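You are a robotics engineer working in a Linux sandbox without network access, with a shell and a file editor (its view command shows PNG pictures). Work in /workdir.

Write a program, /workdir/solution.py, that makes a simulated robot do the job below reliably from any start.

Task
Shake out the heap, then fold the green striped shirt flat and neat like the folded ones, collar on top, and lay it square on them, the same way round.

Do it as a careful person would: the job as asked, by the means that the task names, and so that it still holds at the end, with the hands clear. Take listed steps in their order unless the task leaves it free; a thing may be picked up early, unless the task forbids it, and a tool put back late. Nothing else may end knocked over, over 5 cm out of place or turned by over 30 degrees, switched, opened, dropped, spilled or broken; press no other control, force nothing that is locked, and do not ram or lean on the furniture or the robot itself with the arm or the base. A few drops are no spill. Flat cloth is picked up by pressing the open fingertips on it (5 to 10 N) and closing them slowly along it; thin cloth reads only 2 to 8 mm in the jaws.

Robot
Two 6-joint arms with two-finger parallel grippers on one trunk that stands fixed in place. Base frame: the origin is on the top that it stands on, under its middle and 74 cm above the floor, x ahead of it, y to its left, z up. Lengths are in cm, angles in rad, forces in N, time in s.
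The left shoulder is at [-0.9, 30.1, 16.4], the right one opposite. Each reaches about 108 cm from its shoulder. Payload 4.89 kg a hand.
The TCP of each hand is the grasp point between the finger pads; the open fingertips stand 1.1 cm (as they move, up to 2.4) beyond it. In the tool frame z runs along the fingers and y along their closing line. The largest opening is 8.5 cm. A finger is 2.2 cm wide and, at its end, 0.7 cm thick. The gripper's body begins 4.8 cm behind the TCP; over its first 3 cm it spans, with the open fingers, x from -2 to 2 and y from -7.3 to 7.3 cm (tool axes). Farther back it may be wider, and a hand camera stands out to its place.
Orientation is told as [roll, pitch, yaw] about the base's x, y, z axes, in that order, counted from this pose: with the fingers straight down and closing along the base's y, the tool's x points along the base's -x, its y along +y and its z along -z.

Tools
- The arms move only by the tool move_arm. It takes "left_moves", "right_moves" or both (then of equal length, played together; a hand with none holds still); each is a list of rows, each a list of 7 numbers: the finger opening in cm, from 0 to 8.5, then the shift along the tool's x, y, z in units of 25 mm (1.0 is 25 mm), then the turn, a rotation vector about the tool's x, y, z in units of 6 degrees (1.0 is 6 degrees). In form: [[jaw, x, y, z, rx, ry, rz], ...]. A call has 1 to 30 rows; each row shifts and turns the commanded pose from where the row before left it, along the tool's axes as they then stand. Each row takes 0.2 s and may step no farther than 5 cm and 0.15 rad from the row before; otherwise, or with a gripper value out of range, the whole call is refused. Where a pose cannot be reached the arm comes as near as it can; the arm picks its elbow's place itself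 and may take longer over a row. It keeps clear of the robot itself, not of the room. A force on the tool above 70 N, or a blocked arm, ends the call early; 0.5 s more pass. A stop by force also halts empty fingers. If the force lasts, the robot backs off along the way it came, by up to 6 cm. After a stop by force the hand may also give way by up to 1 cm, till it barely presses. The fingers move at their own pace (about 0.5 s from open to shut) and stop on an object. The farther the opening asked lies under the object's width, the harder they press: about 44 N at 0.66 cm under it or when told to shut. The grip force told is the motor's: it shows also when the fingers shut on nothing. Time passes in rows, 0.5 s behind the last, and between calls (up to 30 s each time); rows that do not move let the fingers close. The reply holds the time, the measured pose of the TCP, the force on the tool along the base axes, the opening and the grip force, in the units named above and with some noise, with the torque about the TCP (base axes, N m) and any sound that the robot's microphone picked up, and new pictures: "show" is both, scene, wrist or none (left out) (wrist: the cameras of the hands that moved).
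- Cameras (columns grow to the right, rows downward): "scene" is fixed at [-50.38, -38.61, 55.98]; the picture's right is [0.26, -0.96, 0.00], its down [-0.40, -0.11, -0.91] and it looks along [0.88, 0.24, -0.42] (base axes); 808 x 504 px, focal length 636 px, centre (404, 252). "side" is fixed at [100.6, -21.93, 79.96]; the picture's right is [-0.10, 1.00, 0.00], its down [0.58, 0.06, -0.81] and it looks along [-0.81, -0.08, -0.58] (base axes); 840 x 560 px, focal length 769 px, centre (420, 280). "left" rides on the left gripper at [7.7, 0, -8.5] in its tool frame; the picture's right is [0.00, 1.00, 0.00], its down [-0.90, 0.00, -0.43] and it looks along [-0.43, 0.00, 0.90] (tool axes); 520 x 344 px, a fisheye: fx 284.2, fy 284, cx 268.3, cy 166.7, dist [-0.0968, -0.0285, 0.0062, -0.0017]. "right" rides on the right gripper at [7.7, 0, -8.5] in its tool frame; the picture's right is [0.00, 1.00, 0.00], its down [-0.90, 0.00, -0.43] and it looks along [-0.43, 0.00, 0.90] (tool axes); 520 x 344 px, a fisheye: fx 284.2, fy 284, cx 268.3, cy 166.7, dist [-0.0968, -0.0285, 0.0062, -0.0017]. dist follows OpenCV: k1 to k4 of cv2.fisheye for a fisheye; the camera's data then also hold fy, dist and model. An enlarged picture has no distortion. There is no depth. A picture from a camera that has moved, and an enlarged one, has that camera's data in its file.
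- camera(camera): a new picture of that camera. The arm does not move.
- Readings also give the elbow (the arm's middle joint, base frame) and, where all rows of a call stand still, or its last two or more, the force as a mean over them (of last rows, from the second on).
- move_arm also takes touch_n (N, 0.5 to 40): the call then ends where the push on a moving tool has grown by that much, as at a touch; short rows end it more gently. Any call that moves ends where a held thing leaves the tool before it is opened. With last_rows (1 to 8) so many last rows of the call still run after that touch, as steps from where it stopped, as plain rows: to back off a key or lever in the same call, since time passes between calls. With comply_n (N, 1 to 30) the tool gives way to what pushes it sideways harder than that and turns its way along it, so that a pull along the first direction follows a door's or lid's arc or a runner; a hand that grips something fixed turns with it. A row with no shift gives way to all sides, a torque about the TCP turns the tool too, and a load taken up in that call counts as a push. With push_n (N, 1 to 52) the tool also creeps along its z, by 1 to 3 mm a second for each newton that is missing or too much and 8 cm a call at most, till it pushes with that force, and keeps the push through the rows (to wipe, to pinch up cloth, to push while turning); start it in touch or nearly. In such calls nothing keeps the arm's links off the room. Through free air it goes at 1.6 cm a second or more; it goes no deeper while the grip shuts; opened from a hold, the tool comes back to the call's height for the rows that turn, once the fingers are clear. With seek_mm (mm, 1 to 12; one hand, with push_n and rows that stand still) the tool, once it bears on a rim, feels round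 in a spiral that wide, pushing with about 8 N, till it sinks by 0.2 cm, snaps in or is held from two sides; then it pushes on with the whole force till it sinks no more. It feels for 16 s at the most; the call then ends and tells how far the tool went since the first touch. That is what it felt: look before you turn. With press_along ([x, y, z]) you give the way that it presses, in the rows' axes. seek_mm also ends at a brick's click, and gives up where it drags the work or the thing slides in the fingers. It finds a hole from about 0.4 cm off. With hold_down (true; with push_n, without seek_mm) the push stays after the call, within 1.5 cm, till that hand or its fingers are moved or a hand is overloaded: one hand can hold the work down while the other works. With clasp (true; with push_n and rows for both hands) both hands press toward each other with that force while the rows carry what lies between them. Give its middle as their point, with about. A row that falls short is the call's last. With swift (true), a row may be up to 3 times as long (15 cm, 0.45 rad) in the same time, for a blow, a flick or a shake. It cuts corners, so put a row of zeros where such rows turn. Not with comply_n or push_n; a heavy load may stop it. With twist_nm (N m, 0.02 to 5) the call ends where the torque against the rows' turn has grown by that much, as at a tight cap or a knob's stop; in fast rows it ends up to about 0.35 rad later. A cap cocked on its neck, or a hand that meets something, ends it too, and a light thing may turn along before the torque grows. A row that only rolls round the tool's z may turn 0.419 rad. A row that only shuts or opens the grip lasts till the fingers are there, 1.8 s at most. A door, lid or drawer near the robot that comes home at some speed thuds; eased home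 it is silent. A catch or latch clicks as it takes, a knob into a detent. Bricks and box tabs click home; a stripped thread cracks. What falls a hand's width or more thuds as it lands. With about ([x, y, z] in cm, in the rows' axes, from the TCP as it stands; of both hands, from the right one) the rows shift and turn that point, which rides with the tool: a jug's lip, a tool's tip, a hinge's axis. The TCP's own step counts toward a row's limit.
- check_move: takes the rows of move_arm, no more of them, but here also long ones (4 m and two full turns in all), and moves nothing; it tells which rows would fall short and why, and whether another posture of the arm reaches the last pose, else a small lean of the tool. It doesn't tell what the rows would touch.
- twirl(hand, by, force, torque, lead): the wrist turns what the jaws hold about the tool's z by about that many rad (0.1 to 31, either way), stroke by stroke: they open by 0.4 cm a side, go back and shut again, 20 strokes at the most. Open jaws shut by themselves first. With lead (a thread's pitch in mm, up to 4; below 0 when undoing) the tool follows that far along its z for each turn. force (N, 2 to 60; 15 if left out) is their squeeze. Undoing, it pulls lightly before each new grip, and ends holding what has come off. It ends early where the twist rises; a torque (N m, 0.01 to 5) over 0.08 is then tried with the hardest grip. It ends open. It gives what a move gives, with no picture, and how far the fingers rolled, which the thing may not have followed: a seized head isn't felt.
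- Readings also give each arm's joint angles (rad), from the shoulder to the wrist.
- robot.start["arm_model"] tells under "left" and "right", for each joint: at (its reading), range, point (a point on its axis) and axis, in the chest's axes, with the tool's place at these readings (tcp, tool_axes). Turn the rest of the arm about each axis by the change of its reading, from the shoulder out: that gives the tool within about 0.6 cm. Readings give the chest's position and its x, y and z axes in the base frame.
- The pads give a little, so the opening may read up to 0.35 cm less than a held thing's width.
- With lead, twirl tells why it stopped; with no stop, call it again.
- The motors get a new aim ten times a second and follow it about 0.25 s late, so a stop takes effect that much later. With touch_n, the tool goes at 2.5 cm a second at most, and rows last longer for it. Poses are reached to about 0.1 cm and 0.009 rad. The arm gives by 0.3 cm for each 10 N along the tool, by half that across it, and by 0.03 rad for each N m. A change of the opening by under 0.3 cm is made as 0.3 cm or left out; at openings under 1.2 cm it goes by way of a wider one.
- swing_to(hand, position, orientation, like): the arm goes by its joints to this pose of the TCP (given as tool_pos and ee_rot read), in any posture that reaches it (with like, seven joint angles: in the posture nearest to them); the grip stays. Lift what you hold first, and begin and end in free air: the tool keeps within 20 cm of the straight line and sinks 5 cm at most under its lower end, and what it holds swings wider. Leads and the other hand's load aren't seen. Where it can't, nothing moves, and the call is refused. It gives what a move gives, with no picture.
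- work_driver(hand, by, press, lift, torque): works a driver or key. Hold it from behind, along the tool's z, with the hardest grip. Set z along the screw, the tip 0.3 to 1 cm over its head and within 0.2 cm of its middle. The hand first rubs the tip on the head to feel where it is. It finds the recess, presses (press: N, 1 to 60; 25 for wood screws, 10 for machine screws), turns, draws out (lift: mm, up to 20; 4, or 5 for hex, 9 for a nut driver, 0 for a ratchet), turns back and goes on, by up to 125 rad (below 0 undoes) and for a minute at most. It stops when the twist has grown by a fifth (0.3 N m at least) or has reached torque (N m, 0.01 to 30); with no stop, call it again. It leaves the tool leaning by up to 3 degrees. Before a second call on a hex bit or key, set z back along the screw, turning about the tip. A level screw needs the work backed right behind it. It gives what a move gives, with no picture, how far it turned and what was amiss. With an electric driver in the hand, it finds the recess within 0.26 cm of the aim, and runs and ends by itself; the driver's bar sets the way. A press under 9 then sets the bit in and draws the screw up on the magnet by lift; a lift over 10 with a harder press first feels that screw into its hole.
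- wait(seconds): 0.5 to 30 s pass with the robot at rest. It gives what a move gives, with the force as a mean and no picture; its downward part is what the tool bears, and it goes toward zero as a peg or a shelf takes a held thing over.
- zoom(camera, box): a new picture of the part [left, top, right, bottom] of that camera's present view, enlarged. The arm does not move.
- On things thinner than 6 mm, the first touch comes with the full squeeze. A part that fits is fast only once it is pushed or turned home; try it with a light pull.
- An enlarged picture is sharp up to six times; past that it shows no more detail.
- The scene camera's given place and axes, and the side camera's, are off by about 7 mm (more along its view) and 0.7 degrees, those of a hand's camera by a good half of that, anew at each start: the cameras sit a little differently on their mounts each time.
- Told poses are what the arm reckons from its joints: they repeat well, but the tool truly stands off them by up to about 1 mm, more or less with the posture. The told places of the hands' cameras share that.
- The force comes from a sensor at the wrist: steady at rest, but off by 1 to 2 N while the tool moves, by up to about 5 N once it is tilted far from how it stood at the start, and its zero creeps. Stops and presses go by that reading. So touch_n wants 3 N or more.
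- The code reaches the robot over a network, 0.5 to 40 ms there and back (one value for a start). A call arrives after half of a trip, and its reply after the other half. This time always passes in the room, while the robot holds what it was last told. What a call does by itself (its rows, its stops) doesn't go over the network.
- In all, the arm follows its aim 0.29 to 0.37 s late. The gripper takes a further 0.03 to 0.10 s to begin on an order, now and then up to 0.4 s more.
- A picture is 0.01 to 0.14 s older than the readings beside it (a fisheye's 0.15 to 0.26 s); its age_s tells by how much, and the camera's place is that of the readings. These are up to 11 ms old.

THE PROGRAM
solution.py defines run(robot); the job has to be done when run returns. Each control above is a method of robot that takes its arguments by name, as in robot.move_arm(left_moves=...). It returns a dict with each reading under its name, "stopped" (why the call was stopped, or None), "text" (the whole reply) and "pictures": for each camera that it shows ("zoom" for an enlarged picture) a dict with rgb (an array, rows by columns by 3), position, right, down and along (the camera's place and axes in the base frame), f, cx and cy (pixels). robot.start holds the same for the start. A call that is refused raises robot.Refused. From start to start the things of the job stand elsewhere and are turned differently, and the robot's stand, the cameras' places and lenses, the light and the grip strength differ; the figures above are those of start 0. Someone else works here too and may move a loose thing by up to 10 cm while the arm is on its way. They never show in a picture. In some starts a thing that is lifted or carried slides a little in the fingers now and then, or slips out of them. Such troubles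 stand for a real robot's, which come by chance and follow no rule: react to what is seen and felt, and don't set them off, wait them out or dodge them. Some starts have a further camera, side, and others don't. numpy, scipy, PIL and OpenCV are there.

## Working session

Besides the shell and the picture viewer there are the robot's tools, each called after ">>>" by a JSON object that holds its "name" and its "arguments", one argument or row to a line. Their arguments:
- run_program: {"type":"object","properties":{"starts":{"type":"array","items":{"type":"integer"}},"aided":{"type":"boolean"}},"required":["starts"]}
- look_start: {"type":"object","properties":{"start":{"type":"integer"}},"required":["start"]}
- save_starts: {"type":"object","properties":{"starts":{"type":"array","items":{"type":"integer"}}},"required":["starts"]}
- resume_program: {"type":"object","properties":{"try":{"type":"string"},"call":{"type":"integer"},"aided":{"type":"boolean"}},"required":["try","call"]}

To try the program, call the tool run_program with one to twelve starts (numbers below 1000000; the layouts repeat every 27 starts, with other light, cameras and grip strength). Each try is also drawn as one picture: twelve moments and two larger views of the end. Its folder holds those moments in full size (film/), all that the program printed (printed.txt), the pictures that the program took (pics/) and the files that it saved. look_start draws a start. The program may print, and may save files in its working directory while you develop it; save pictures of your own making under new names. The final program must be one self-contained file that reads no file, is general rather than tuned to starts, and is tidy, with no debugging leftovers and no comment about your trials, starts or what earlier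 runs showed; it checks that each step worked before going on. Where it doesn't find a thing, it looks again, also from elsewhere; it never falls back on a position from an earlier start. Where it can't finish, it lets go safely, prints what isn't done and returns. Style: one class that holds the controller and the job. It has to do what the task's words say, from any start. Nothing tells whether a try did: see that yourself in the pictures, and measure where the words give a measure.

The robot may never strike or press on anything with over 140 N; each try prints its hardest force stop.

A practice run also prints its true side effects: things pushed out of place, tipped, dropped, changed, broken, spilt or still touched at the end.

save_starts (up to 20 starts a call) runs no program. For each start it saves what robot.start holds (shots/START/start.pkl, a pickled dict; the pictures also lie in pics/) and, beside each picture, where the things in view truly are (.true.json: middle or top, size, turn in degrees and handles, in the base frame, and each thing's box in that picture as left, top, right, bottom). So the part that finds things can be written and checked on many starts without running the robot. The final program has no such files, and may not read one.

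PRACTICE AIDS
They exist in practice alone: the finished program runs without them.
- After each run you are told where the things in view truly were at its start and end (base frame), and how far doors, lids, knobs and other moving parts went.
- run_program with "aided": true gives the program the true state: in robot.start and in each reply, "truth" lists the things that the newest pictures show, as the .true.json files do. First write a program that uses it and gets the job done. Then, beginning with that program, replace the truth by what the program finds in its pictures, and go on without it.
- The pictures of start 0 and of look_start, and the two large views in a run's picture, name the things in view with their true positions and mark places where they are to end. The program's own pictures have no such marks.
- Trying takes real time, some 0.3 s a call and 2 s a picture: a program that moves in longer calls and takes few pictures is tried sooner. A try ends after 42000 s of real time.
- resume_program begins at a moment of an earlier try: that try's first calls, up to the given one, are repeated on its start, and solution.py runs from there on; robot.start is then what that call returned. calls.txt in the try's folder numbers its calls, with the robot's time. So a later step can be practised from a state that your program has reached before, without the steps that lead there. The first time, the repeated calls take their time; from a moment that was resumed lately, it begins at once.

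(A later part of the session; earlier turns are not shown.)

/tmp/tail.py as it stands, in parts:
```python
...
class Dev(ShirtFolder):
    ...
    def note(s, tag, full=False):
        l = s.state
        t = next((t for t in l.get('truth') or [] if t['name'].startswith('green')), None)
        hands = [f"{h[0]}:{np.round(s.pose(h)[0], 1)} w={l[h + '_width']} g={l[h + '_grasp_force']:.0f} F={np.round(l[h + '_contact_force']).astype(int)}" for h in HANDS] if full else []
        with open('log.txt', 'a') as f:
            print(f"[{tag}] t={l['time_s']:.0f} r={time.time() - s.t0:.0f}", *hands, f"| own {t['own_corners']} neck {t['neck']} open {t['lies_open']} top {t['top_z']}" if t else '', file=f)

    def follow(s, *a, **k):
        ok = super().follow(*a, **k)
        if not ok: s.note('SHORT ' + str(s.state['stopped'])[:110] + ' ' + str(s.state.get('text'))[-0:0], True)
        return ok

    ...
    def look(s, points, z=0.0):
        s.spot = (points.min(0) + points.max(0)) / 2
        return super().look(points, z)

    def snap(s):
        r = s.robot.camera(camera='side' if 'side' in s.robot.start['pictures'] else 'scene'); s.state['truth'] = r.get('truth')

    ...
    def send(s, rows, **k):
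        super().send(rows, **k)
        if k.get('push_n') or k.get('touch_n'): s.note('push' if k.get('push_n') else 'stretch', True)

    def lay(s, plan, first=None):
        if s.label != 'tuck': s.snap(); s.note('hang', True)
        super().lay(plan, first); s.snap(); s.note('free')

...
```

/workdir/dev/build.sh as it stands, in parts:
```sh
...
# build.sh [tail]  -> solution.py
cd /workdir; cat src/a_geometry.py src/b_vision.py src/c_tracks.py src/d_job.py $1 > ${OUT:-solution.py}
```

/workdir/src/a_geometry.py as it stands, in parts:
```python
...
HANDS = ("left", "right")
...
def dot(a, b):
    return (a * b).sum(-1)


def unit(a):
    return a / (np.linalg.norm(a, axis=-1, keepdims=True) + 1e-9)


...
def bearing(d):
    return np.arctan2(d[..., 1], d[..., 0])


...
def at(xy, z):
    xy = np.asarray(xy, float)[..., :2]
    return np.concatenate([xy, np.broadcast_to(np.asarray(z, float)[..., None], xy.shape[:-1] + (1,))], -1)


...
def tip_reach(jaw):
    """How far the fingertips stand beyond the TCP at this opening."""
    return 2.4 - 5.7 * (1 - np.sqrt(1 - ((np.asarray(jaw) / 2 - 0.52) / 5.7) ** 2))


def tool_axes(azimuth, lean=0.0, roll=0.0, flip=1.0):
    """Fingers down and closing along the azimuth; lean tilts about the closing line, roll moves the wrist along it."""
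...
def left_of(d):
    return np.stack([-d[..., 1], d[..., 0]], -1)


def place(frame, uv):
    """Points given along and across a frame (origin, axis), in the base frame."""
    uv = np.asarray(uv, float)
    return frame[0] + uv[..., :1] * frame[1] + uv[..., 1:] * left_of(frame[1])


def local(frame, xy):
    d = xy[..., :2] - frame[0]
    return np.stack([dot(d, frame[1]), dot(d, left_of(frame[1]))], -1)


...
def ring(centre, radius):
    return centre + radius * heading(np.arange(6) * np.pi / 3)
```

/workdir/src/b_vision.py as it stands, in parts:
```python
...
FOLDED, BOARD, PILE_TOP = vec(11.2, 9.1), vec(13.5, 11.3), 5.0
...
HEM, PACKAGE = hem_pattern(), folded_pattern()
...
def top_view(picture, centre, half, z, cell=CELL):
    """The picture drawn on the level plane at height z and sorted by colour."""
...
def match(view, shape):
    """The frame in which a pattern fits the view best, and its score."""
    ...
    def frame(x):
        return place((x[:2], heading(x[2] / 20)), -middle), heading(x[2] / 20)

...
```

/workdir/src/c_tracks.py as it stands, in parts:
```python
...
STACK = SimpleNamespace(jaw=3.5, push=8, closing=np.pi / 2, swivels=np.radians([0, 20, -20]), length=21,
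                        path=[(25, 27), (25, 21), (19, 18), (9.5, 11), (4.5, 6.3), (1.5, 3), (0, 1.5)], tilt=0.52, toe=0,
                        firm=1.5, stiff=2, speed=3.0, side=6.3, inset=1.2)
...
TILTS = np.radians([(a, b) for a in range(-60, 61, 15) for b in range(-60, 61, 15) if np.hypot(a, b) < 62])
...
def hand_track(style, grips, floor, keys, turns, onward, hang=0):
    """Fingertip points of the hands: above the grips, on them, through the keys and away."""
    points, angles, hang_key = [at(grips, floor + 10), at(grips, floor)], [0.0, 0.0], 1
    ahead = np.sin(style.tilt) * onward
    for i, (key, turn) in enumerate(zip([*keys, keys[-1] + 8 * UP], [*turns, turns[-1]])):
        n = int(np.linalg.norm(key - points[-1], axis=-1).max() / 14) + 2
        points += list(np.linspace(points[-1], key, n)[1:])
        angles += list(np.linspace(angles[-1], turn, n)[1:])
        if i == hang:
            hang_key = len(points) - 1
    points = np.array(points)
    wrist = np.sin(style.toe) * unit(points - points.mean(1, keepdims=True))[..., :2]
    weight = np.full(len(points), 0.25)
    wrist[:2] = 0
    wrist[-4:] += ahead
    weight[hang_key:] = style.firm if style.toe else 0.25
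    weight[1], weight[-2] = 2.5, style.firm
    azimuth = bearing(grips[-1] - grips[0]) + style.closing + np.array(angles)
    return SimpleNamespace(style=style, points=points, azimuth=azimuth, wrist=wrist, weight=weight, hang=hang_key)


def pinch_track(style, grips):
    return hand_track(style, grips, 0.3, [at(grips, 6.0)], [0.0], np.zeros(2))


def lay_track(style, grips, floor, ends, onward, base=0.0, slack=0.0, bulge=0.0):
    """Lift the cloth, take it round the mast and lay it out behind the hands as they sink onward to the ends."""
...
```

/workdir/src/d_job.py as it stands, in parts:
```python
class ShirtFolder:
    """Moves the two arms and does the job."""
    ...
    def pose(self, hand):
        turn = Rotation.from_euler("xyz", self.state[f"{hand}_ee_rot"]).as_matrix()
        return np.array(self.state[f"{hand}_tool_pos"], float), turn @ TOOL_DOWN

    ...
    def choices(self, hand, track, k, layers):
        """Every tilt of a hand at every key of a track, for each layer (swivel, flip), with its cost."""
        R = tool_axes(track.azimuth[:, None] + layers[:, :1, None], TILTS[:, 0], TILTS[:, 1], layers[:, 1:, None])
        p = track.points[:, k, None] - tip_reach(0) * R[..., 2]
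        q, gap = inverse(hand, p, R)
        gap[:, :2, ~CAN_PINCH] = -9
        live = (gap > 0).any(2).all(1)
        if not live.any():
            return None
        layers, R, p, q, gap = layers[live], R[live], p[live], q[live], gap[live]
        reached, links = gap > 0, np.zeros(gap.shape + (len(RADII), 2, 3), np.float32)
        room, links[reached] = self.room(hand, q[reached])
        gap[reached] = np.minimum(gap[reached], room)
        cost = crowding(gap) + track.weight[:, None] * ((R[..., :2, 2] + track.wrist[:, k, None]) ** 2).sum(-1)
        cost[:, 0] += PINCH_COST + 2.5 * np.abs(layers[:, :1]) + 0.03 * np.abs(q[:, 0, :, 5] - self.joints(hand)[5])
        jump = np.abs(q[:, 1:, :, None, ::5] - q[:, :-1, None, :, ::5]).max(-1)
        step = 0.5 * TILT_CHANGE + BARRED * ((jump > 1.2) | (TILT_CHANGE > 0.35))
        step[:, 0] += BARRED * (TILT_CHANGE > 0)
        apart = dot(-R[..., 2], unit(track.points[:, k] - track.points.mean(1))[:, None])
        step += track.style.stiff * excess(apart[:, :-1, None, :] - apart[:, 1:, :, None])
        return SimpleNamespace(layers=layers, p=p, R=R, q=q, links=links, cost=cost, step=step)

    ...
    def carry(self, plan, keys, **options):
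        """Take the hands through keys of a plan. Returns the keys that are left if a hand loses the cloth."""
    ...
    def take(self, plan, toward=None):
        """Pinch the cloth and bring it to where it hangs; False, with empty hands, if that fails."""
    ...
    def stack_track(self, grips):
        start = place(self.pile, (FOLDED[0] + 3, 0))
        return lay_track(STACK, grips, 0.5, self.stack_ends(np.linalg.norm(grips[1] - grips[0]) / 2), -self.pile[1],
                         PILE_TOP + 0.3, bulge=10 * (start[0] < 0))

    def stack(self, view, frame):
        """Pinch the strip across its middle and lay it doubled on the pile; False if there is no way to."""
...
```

View /tmp/a.jpg

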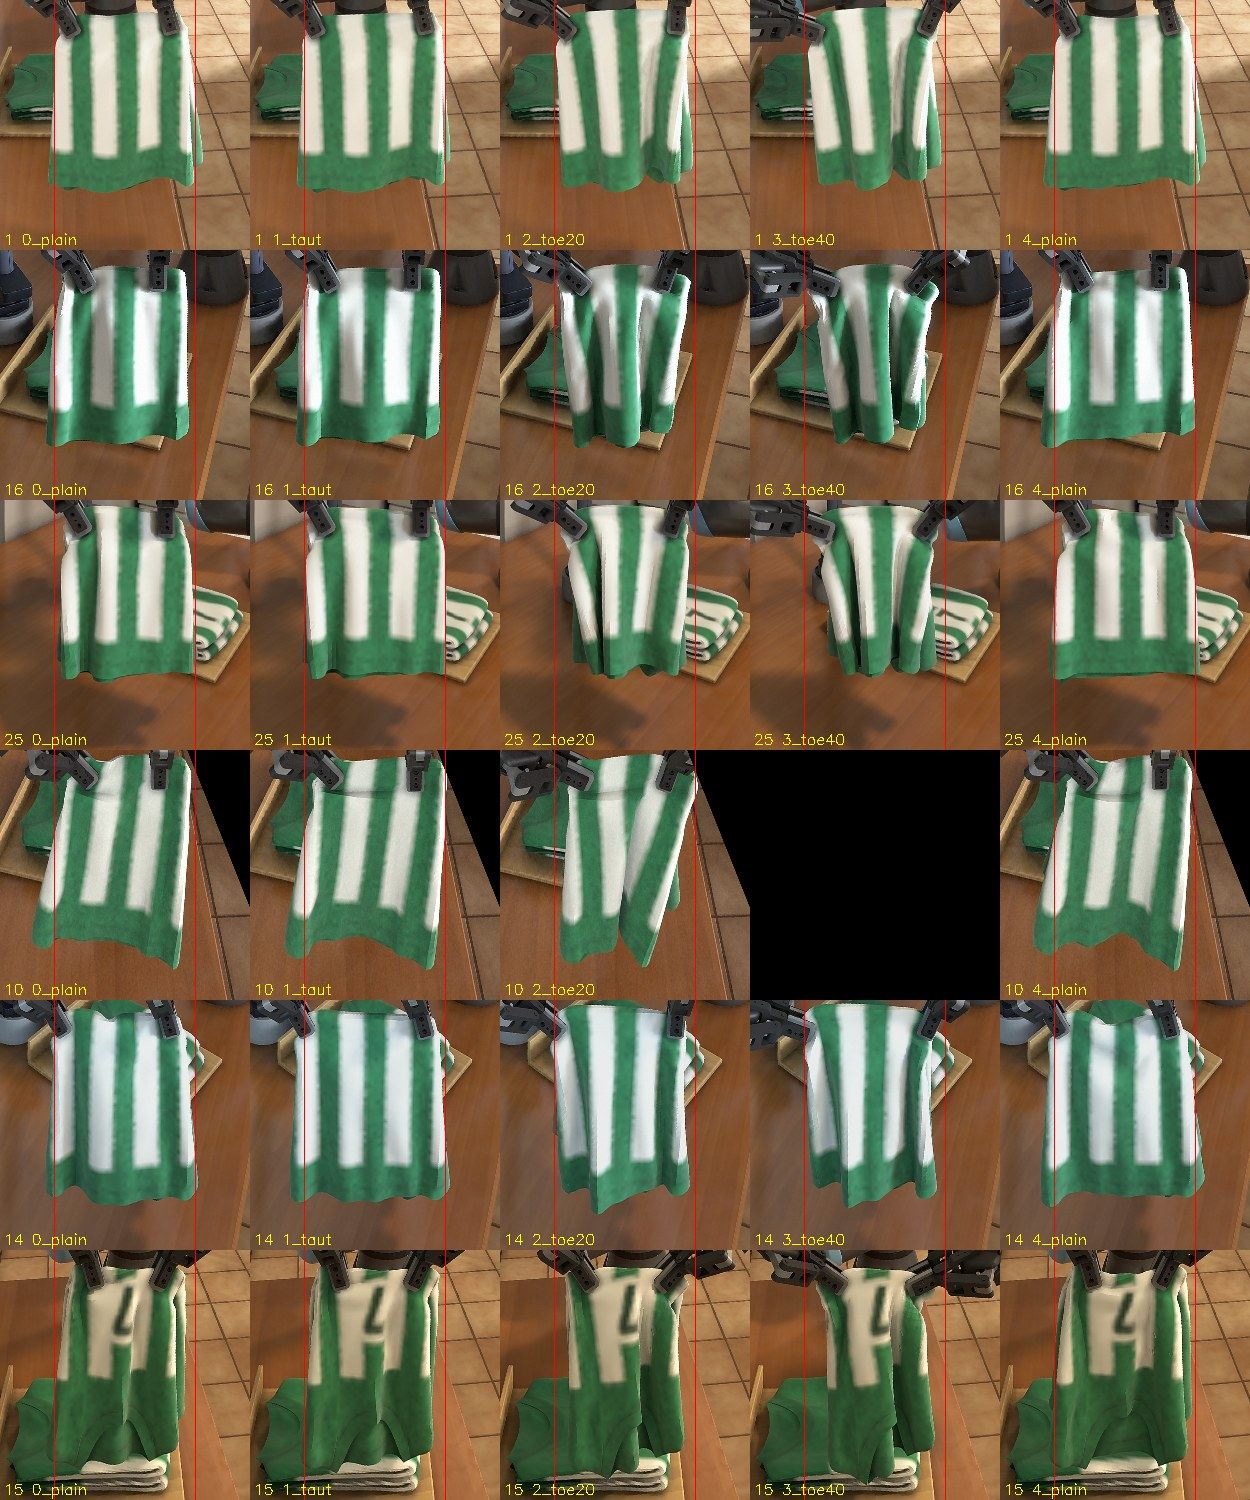

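View /tmp/b.jpg

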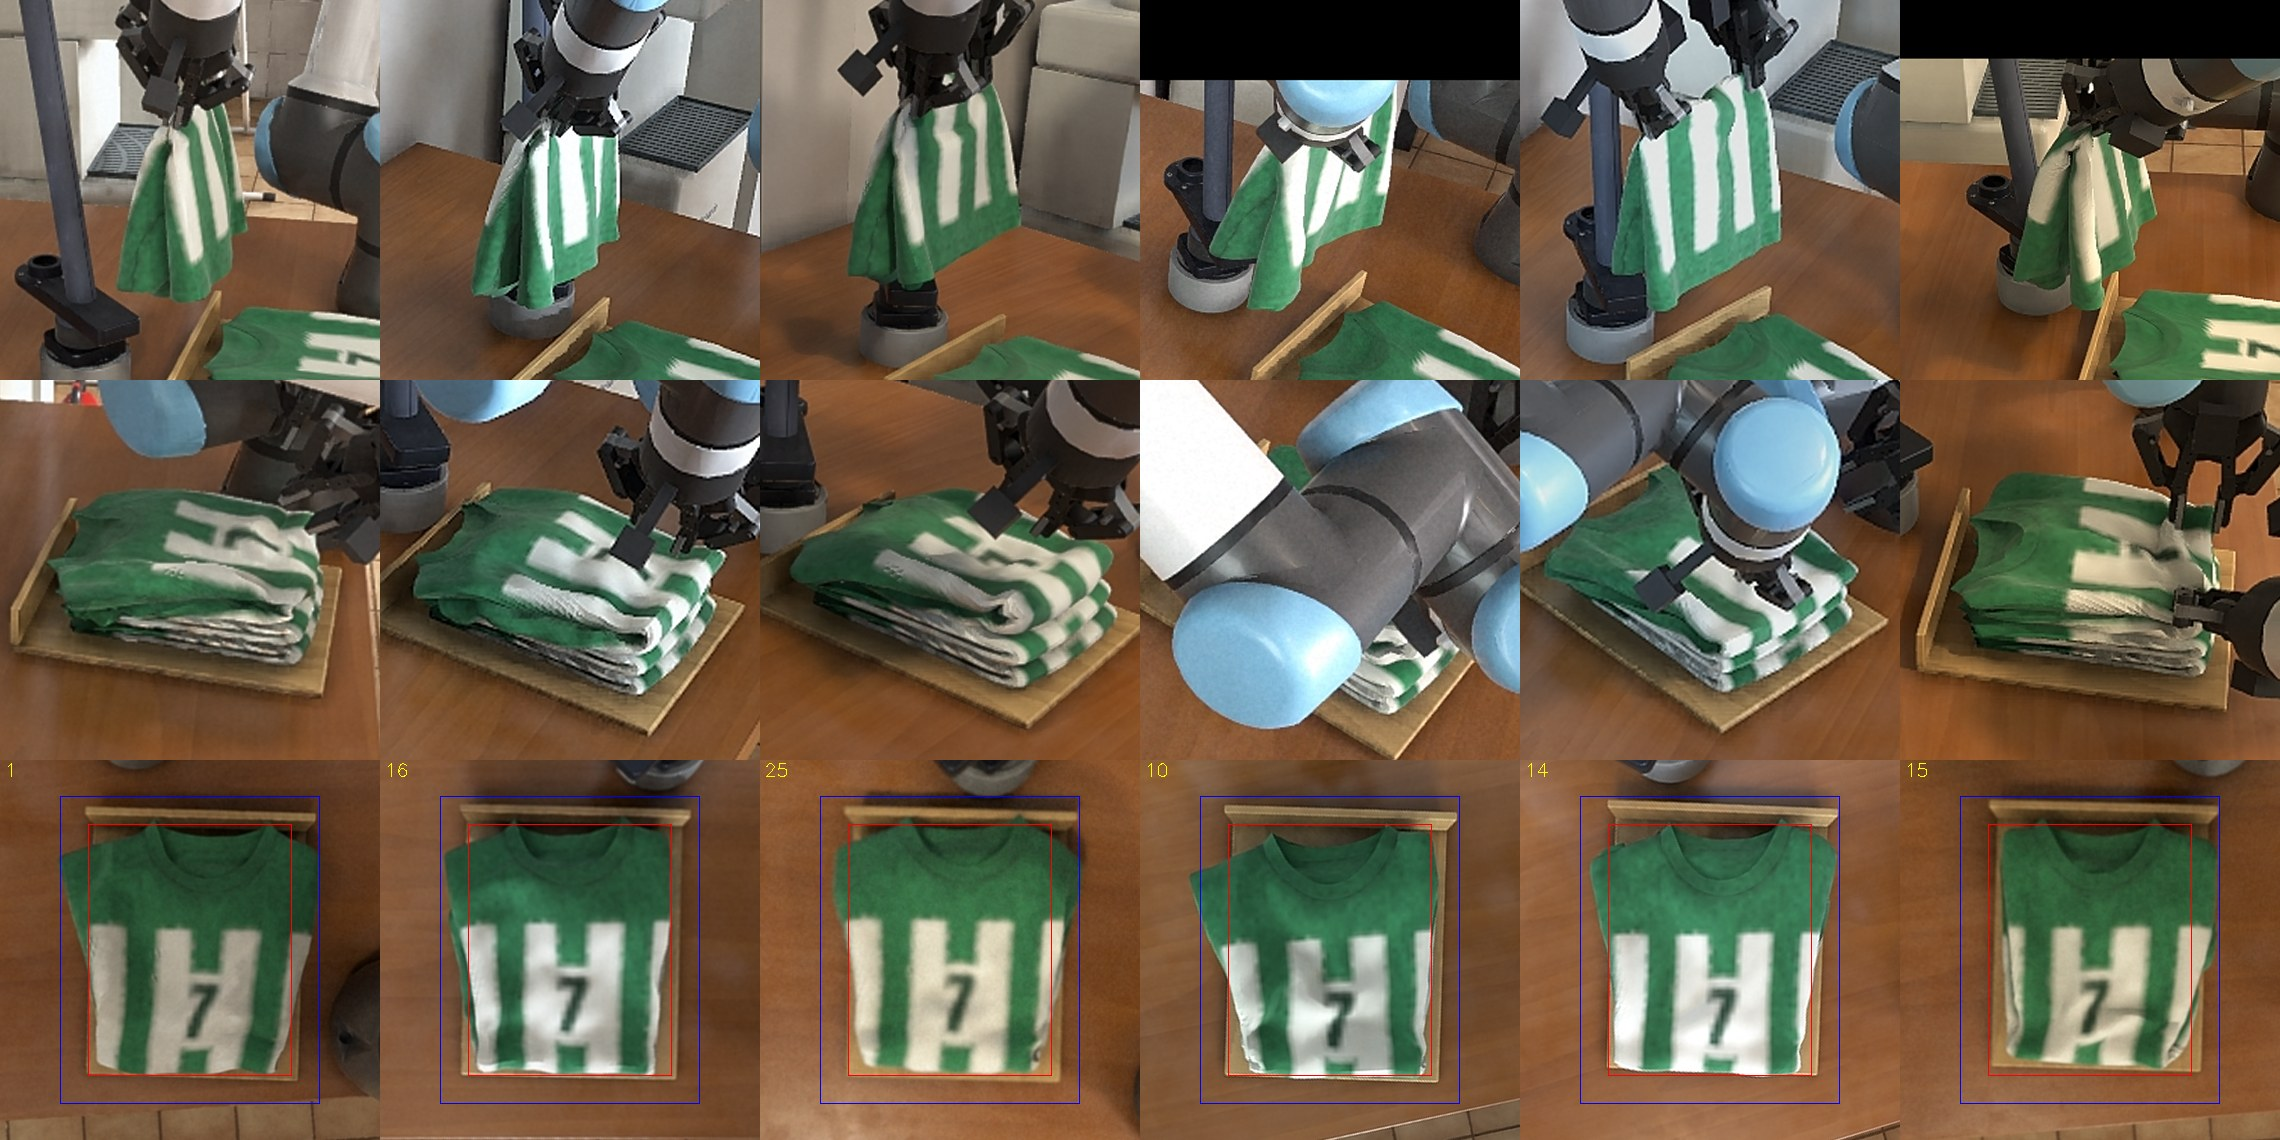

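```bash
cd /workdir; python - <<'E'
s=open('src/c_tracks.py').read()
old=s[s.index("    points = np.array(points)\n"):s.index("def pinch_track")]
new='''    points = np.array(points)
    wrist, weight = np.zeros((len(points), 2)), np.full(len(points), 0.25)
    wrist[-4:], weight[1], weight[-2] = ahead, 2.5, style.firm
    if getattr(style, "early", 0):
        wrist[3:] = np.sin(style.early) * left_of(unit(points[3:, 1, :2] - points[3:, 0, :2])) * np.sign(left_of(points[-1, 1, :2] - points[-1, 0, :2]) @ onward)
        weight[3:] = style.firm
    toe = np.interp(points[:, 0, 2], *style.toe) * (np.arange(len(points)) >= hang_key) * (np.arange(len(points)) < len(points) - 1)
    azimuth = bearing(grips[-1] - grips[0]) + style.closing + np.array(angles)
    return SimpleNamespace(style=style, points=points, azimuth=azimuth, wrist=wrist, weight=weight, hang=hang_key, toe=toe)


'''
s=s.replace(old,new).replace("toe=0,","toe=([0], [0]),")
open('src/c_tracks.py','w').write(s)
s=open('src/d_job.py').read()
s=s.replace("track.wrist[:, k, None]","track.wrist[:, None]")
s=s.replace("layers[:, :1, None], TILTS[:, 0], TILTS[:, 1]","layers[:, :1, None], TILTS[:, 0] + (1 - 2 * k) * track.toe[:, None], TILTS[:, 1]")
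old=s[s.index("        apart = dot(-R"):s.index("        return SimpleNamespace(layers=layers")]
s=s.replace(old,"        step += track.style.stiff * np.abs(TILTS[:, None, 0] - TILTS[:, 0])\n")
open('src/d_job.py','w').write(s)
E
python - <<'E'
exec(open('/workdir/src/a_geometry.py').read())
g=np.array([[0,0],[10,0.]]); az=bearing(g[1]-g[0])+np.pi/2
print('wrist direction for lean +0.3 (hand 0 should go to -x):',-tool_axes(az,.3)[:,2].round(2))
E
cat > dev/v7.py <<'E'

_path=[(23,26),(23,20),(17,16),(9,10),(4.5,6),(1.5,3),(0,1.5)]
def _s(side,a=7.9,b=8.0,**k): return {'STACK.side':side,'STACK.jaw':6.,'STACK.push':8,'STACK.inset':2.4,'STACK.tilt':.4,'STACK.path':_path,'TUCK.grips':np.array([[1.5,a],[38,b]]),**{'STACK.'+n:v for n,v in k.items()}}
CARRY=SimpleNamespace(jaw=6.,push=8,closing=np.pi/2,swivels=np.radians([0,20,-20]),length=15,path=[(17,22),(17,16),(12,12),(6,7),(1.5,3),(0,1.5)],tilt=0.,toe=([0],[0]),firm=2.5,stiff=2,speed=3.,grip=(5.0,6.3),h=0)
VARIANTS={14:_s(4.5,toe=([9,15],[0,.21])), 4:_s(4.5,early=.9), 25:_s(6.3,toe=([15,22],[0,.38])),
 15:{**_s(6.3,8.5,8.7),'CARRY.h':11}, 16:{**_s(6.3,8.5,8.7),'CARRY.h':8,'CARRY.closing':0.,'CARRY.jaw':5.,'CARRY.grip':(6.5,8.2)}, 10:{**_s(6.3,8.5,8.7),'CARRY.h':13,'CARRY.jaw':7.5,'CARRY.grip':(3.5,6.3)}}
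E
cat > dev/hfold.py <<'E'


def halve_track(grips, onward):
    h = CARRY.h; T = 17.7 - h + 2 + 17.7 + 2
    keys = [at(grips + d * onward, z) for d, z in ((0, .6 * h), (2, h), (T - 13, h), (T - 5, 5.5), (T - 1.5, 3), (T, 1.8))]
    return hand_track(STACK, grips, .5, keys, [0.] * len(keys), onward)


def _stack_track(s, grips):
    if not CARRY.h: return ShirtFolder.stack_track(s, grips)
    return halve_track(grips, left_of(unit(grips[0] - grips[1])))


def _stack(s, view, frame):
    if not CARRY.h: return ShirtFolder.stack(s, view, frame)
    uv = local(frame, view.points); u = np.percentile(uv[:, 0], 99.8) - 21.8; across = uv[np.abs(uv[:, 0] - u) < 3, 1]
    grips = place(frame, [(u, (across.min() + across.max()) / 2 + k * STACK.side) for k in (1, -1)])
    plan = s.plan(halve_track(grips, -frame[1]))
    if not s.take(plan): return True
    s.lay(plan); s.label = 'halve'
    c = plan.track.points[-2].mean(0)[:2] + 8.6 * frame[1]
    pic = s.look(ring(c, 15), 2.)
    pk, score = match(top_view(pic, c, 16, 2.), PACKAGE)
    if 'mock' in os.getcwd(): pk = c, frame[1]
    s.note(f'package {score:.2f} {local((c, frame[1]), pk[0]).round(1)}')
    gu, gv = CARRY.grip; grips = place(pk, [(gu, gv), (gu, -gv)]); d = CARRY.jaw / 2 - .3
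    lateral = CARRY.closing == 0
    toward = (lambda xy: unit(grips.mean(0) - xy)) if lateral else (lambda xy: -pk[1])
    ends = place(s.pile, [(gu, gv - d), (gu, d - gv)] if lateral else [(gu - d, gv), (gu - d, -gv)])
    track = lay_track(CARRY, grips, 1., ends, s.pile[1], PILE_TOP + .3)
    if lateral: track.points[2:track.hang + 1] = (lambda P: P.mean(1, keepdims=True) + (gv - d) * unit(P - P.mean(1, keepdims=True)))(track.points[2:track.hang + 1])
    plan = s.plan(track)
    if not plan: s.note('no carry plan'); s.stacked = True; return True
    if s.take(plan, toward):
        s.snap(); s.note('hang', True)
        s.carry(plan, range(plan.track.hang + 1, len(plan.track.points) - 1), step=3.)
        s.send({h: [[0, 0, 0, 0, 0, 0, 0]] * 5 for h in HANDS}, push_n=3)
        rows = {}
        for h in HANDS:
            p, R = s.pose(h); away = unit(p[:2] - ends.mean(0)) if lateral else s.pile[1]
            js = np.linspace(1.5, CARRY.jaw, 6); tr = np.r_[tip_reach(1), tip_reach(js)]
            rows[h] = [[float(j), 0, float(R[:2, 1] @ away * d / 2.5 / 6), float(tr[i] - tr[i + 1]) / 2.5, 0, 0, 0] for i, j in enumerate(js)]
        s.send(rows); s.note('spread', True)
        s.follow({h: ([s.pose(h)[0] - 3 * s.pose(h)[1][:, 2], w.p[-1]], [s.pose(h)[1], w.R[-1]]) for h, w in plan.ways.items()}); s.snap()
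    s.label = 'stack'; s.stacked = True
    return True
Dev.stack, Dev.stack_track = _stack, _stack_track
_places = Dev.places
Dev.places = lambda s, fp: _places(s, fp + [(-32, 9, 1, 1.5)] * bool(CARRY.h and len(fp) > 10))
E
cat dev/v7.py dev/log_tail.py dev/hfold.py > /tmp/tail.py; TAIL=/tmp/tail.py TB=400 OMP_NUM_THREADS=1 python dev/sim.py 14 4 25 15 16 10; for n in 14 4 25 15 16 10; do cut -d'|' -f1 /tmp/mock_start$n/log.txt | grep -E "stack cost|carry|SHORT"; done
```

```text
wrist direction for lean +0.3 (hand 0 should go to -x): [ 0.3  -0.    0.96]
14 t=115 cpu=32  half+ [ 32 -19] -135 | flat+ [ 47 -19] -120 | tuck | tuck | pack [ 1.6 -0. ] face 1
4 t=120 cpu=33  half+ [ 32 -19] -135 | flat+ [ 35 -10] -135 | tuck | tuck | pack [ 1.7 -0. ] face 1
25 t=115 cpu=33  half+ [ 32 -19] -135 | flat+ [ 44 -13] 150 | tuck | tuck | pack [1.6 0. ] face 1
15 t=137 cpu=33  half+ [ 38 -34] -165 | flat+ [ 44 -37] -135 | tuck | tuck | pack [-7.2 42.6] face 1 | pack [ 2.3 -0. ] face -0
16 t=131 cpu=29  half+ [ 38 -34] -165 | flat+ [ 47 -19] 150 | tuck | tuck | pack [-5.2 59.6] face 1 | pack [ 6.6 -0. ] face -0
10 t=123 cpu=30  half+ [ 32 -40] -165 | flat+ [ 44 -19] 165 | tuck | tuck | pack [-11.2  50.7] face 1 | pack [ 0. -0.] face -0
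[stack cost 6.9 right sw0 [30  0]/[ 45 -21] left sw0 [0 0]/[  0 -30]] t=86 r=32 
[stack cost 28.3 right sw0 [30  0]/[60 -7] left sw0 [0 0]/[ 30 -26]] t=95 r=33 
[stack cost 8.3 right sw0 [30  0]/[ 30 -26] left sw0 [0 0]/[15  0]] t=90 r=65 
[stack cost 1.9 right sw0 [15  0]/[ 15 -29] left sw0 [0 0]/[0 0]] t=90 r=65 
[carry cost 5.8 right sw0 [15  0]/[ 30 -26] left sw0 [0 0]/[15  0]] t=110 r=66 
[stack cost 2.9 right sw0 [15  0]/[ 15 -14] left sw0 [-15   0]/[-15  29]] t=89 r=94 
[carry cost 1.8 right sw0 [0 0]/[  0 -15] left sw0 [15  0]/[0 0]] t=106 r=94 
[stack cost 1.6 right sw0 [15  0]/[ 15 -29] left sw0 [-15   0]/[-15   0]] t=83 r=95 
[carry cost 2.6 right sw0 [15  0]/[15  0] left sw0 [0 0]/[  0 -15]] t=100 r=96 
```

```bash
cd /workdir; ls; ls dev src; wc -l src/*.py; cat dev/build.sh
```

```text
dev
pics
runs
shots
solution.py
src
start0
dev:
__pycache__
base.py
batch3.py
build.sh
ctl.py
ctl_old.py
ends.py
geo.py
hangs.py
hfold.py
kin.py
layouts.json
log.py
log_tail.py
m1.jpg
m2.jpg
mock.py
mont.py
motion.py
moves.py
scores.py
show.py
sim.py
stages.py
sweep.py
v4.py
v5.py
v6.py
v7.py
why.py

src:
a_geometry.py
b_vision.py
c_tracks.py
d_job.py
  176 src/a_geometry.py
  190 src/b_vision.py
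  120 src/c_tracks.py
  545 src/d_job.py
 1031 total
#!/bin/bash
# build.sh [tail]  -> solution.py
cd /workdir; cat src/a_geometry.py src/b_vision.py src/c_tracks.py src/d_job.py $1 > ${OUT:-solution.py}
```

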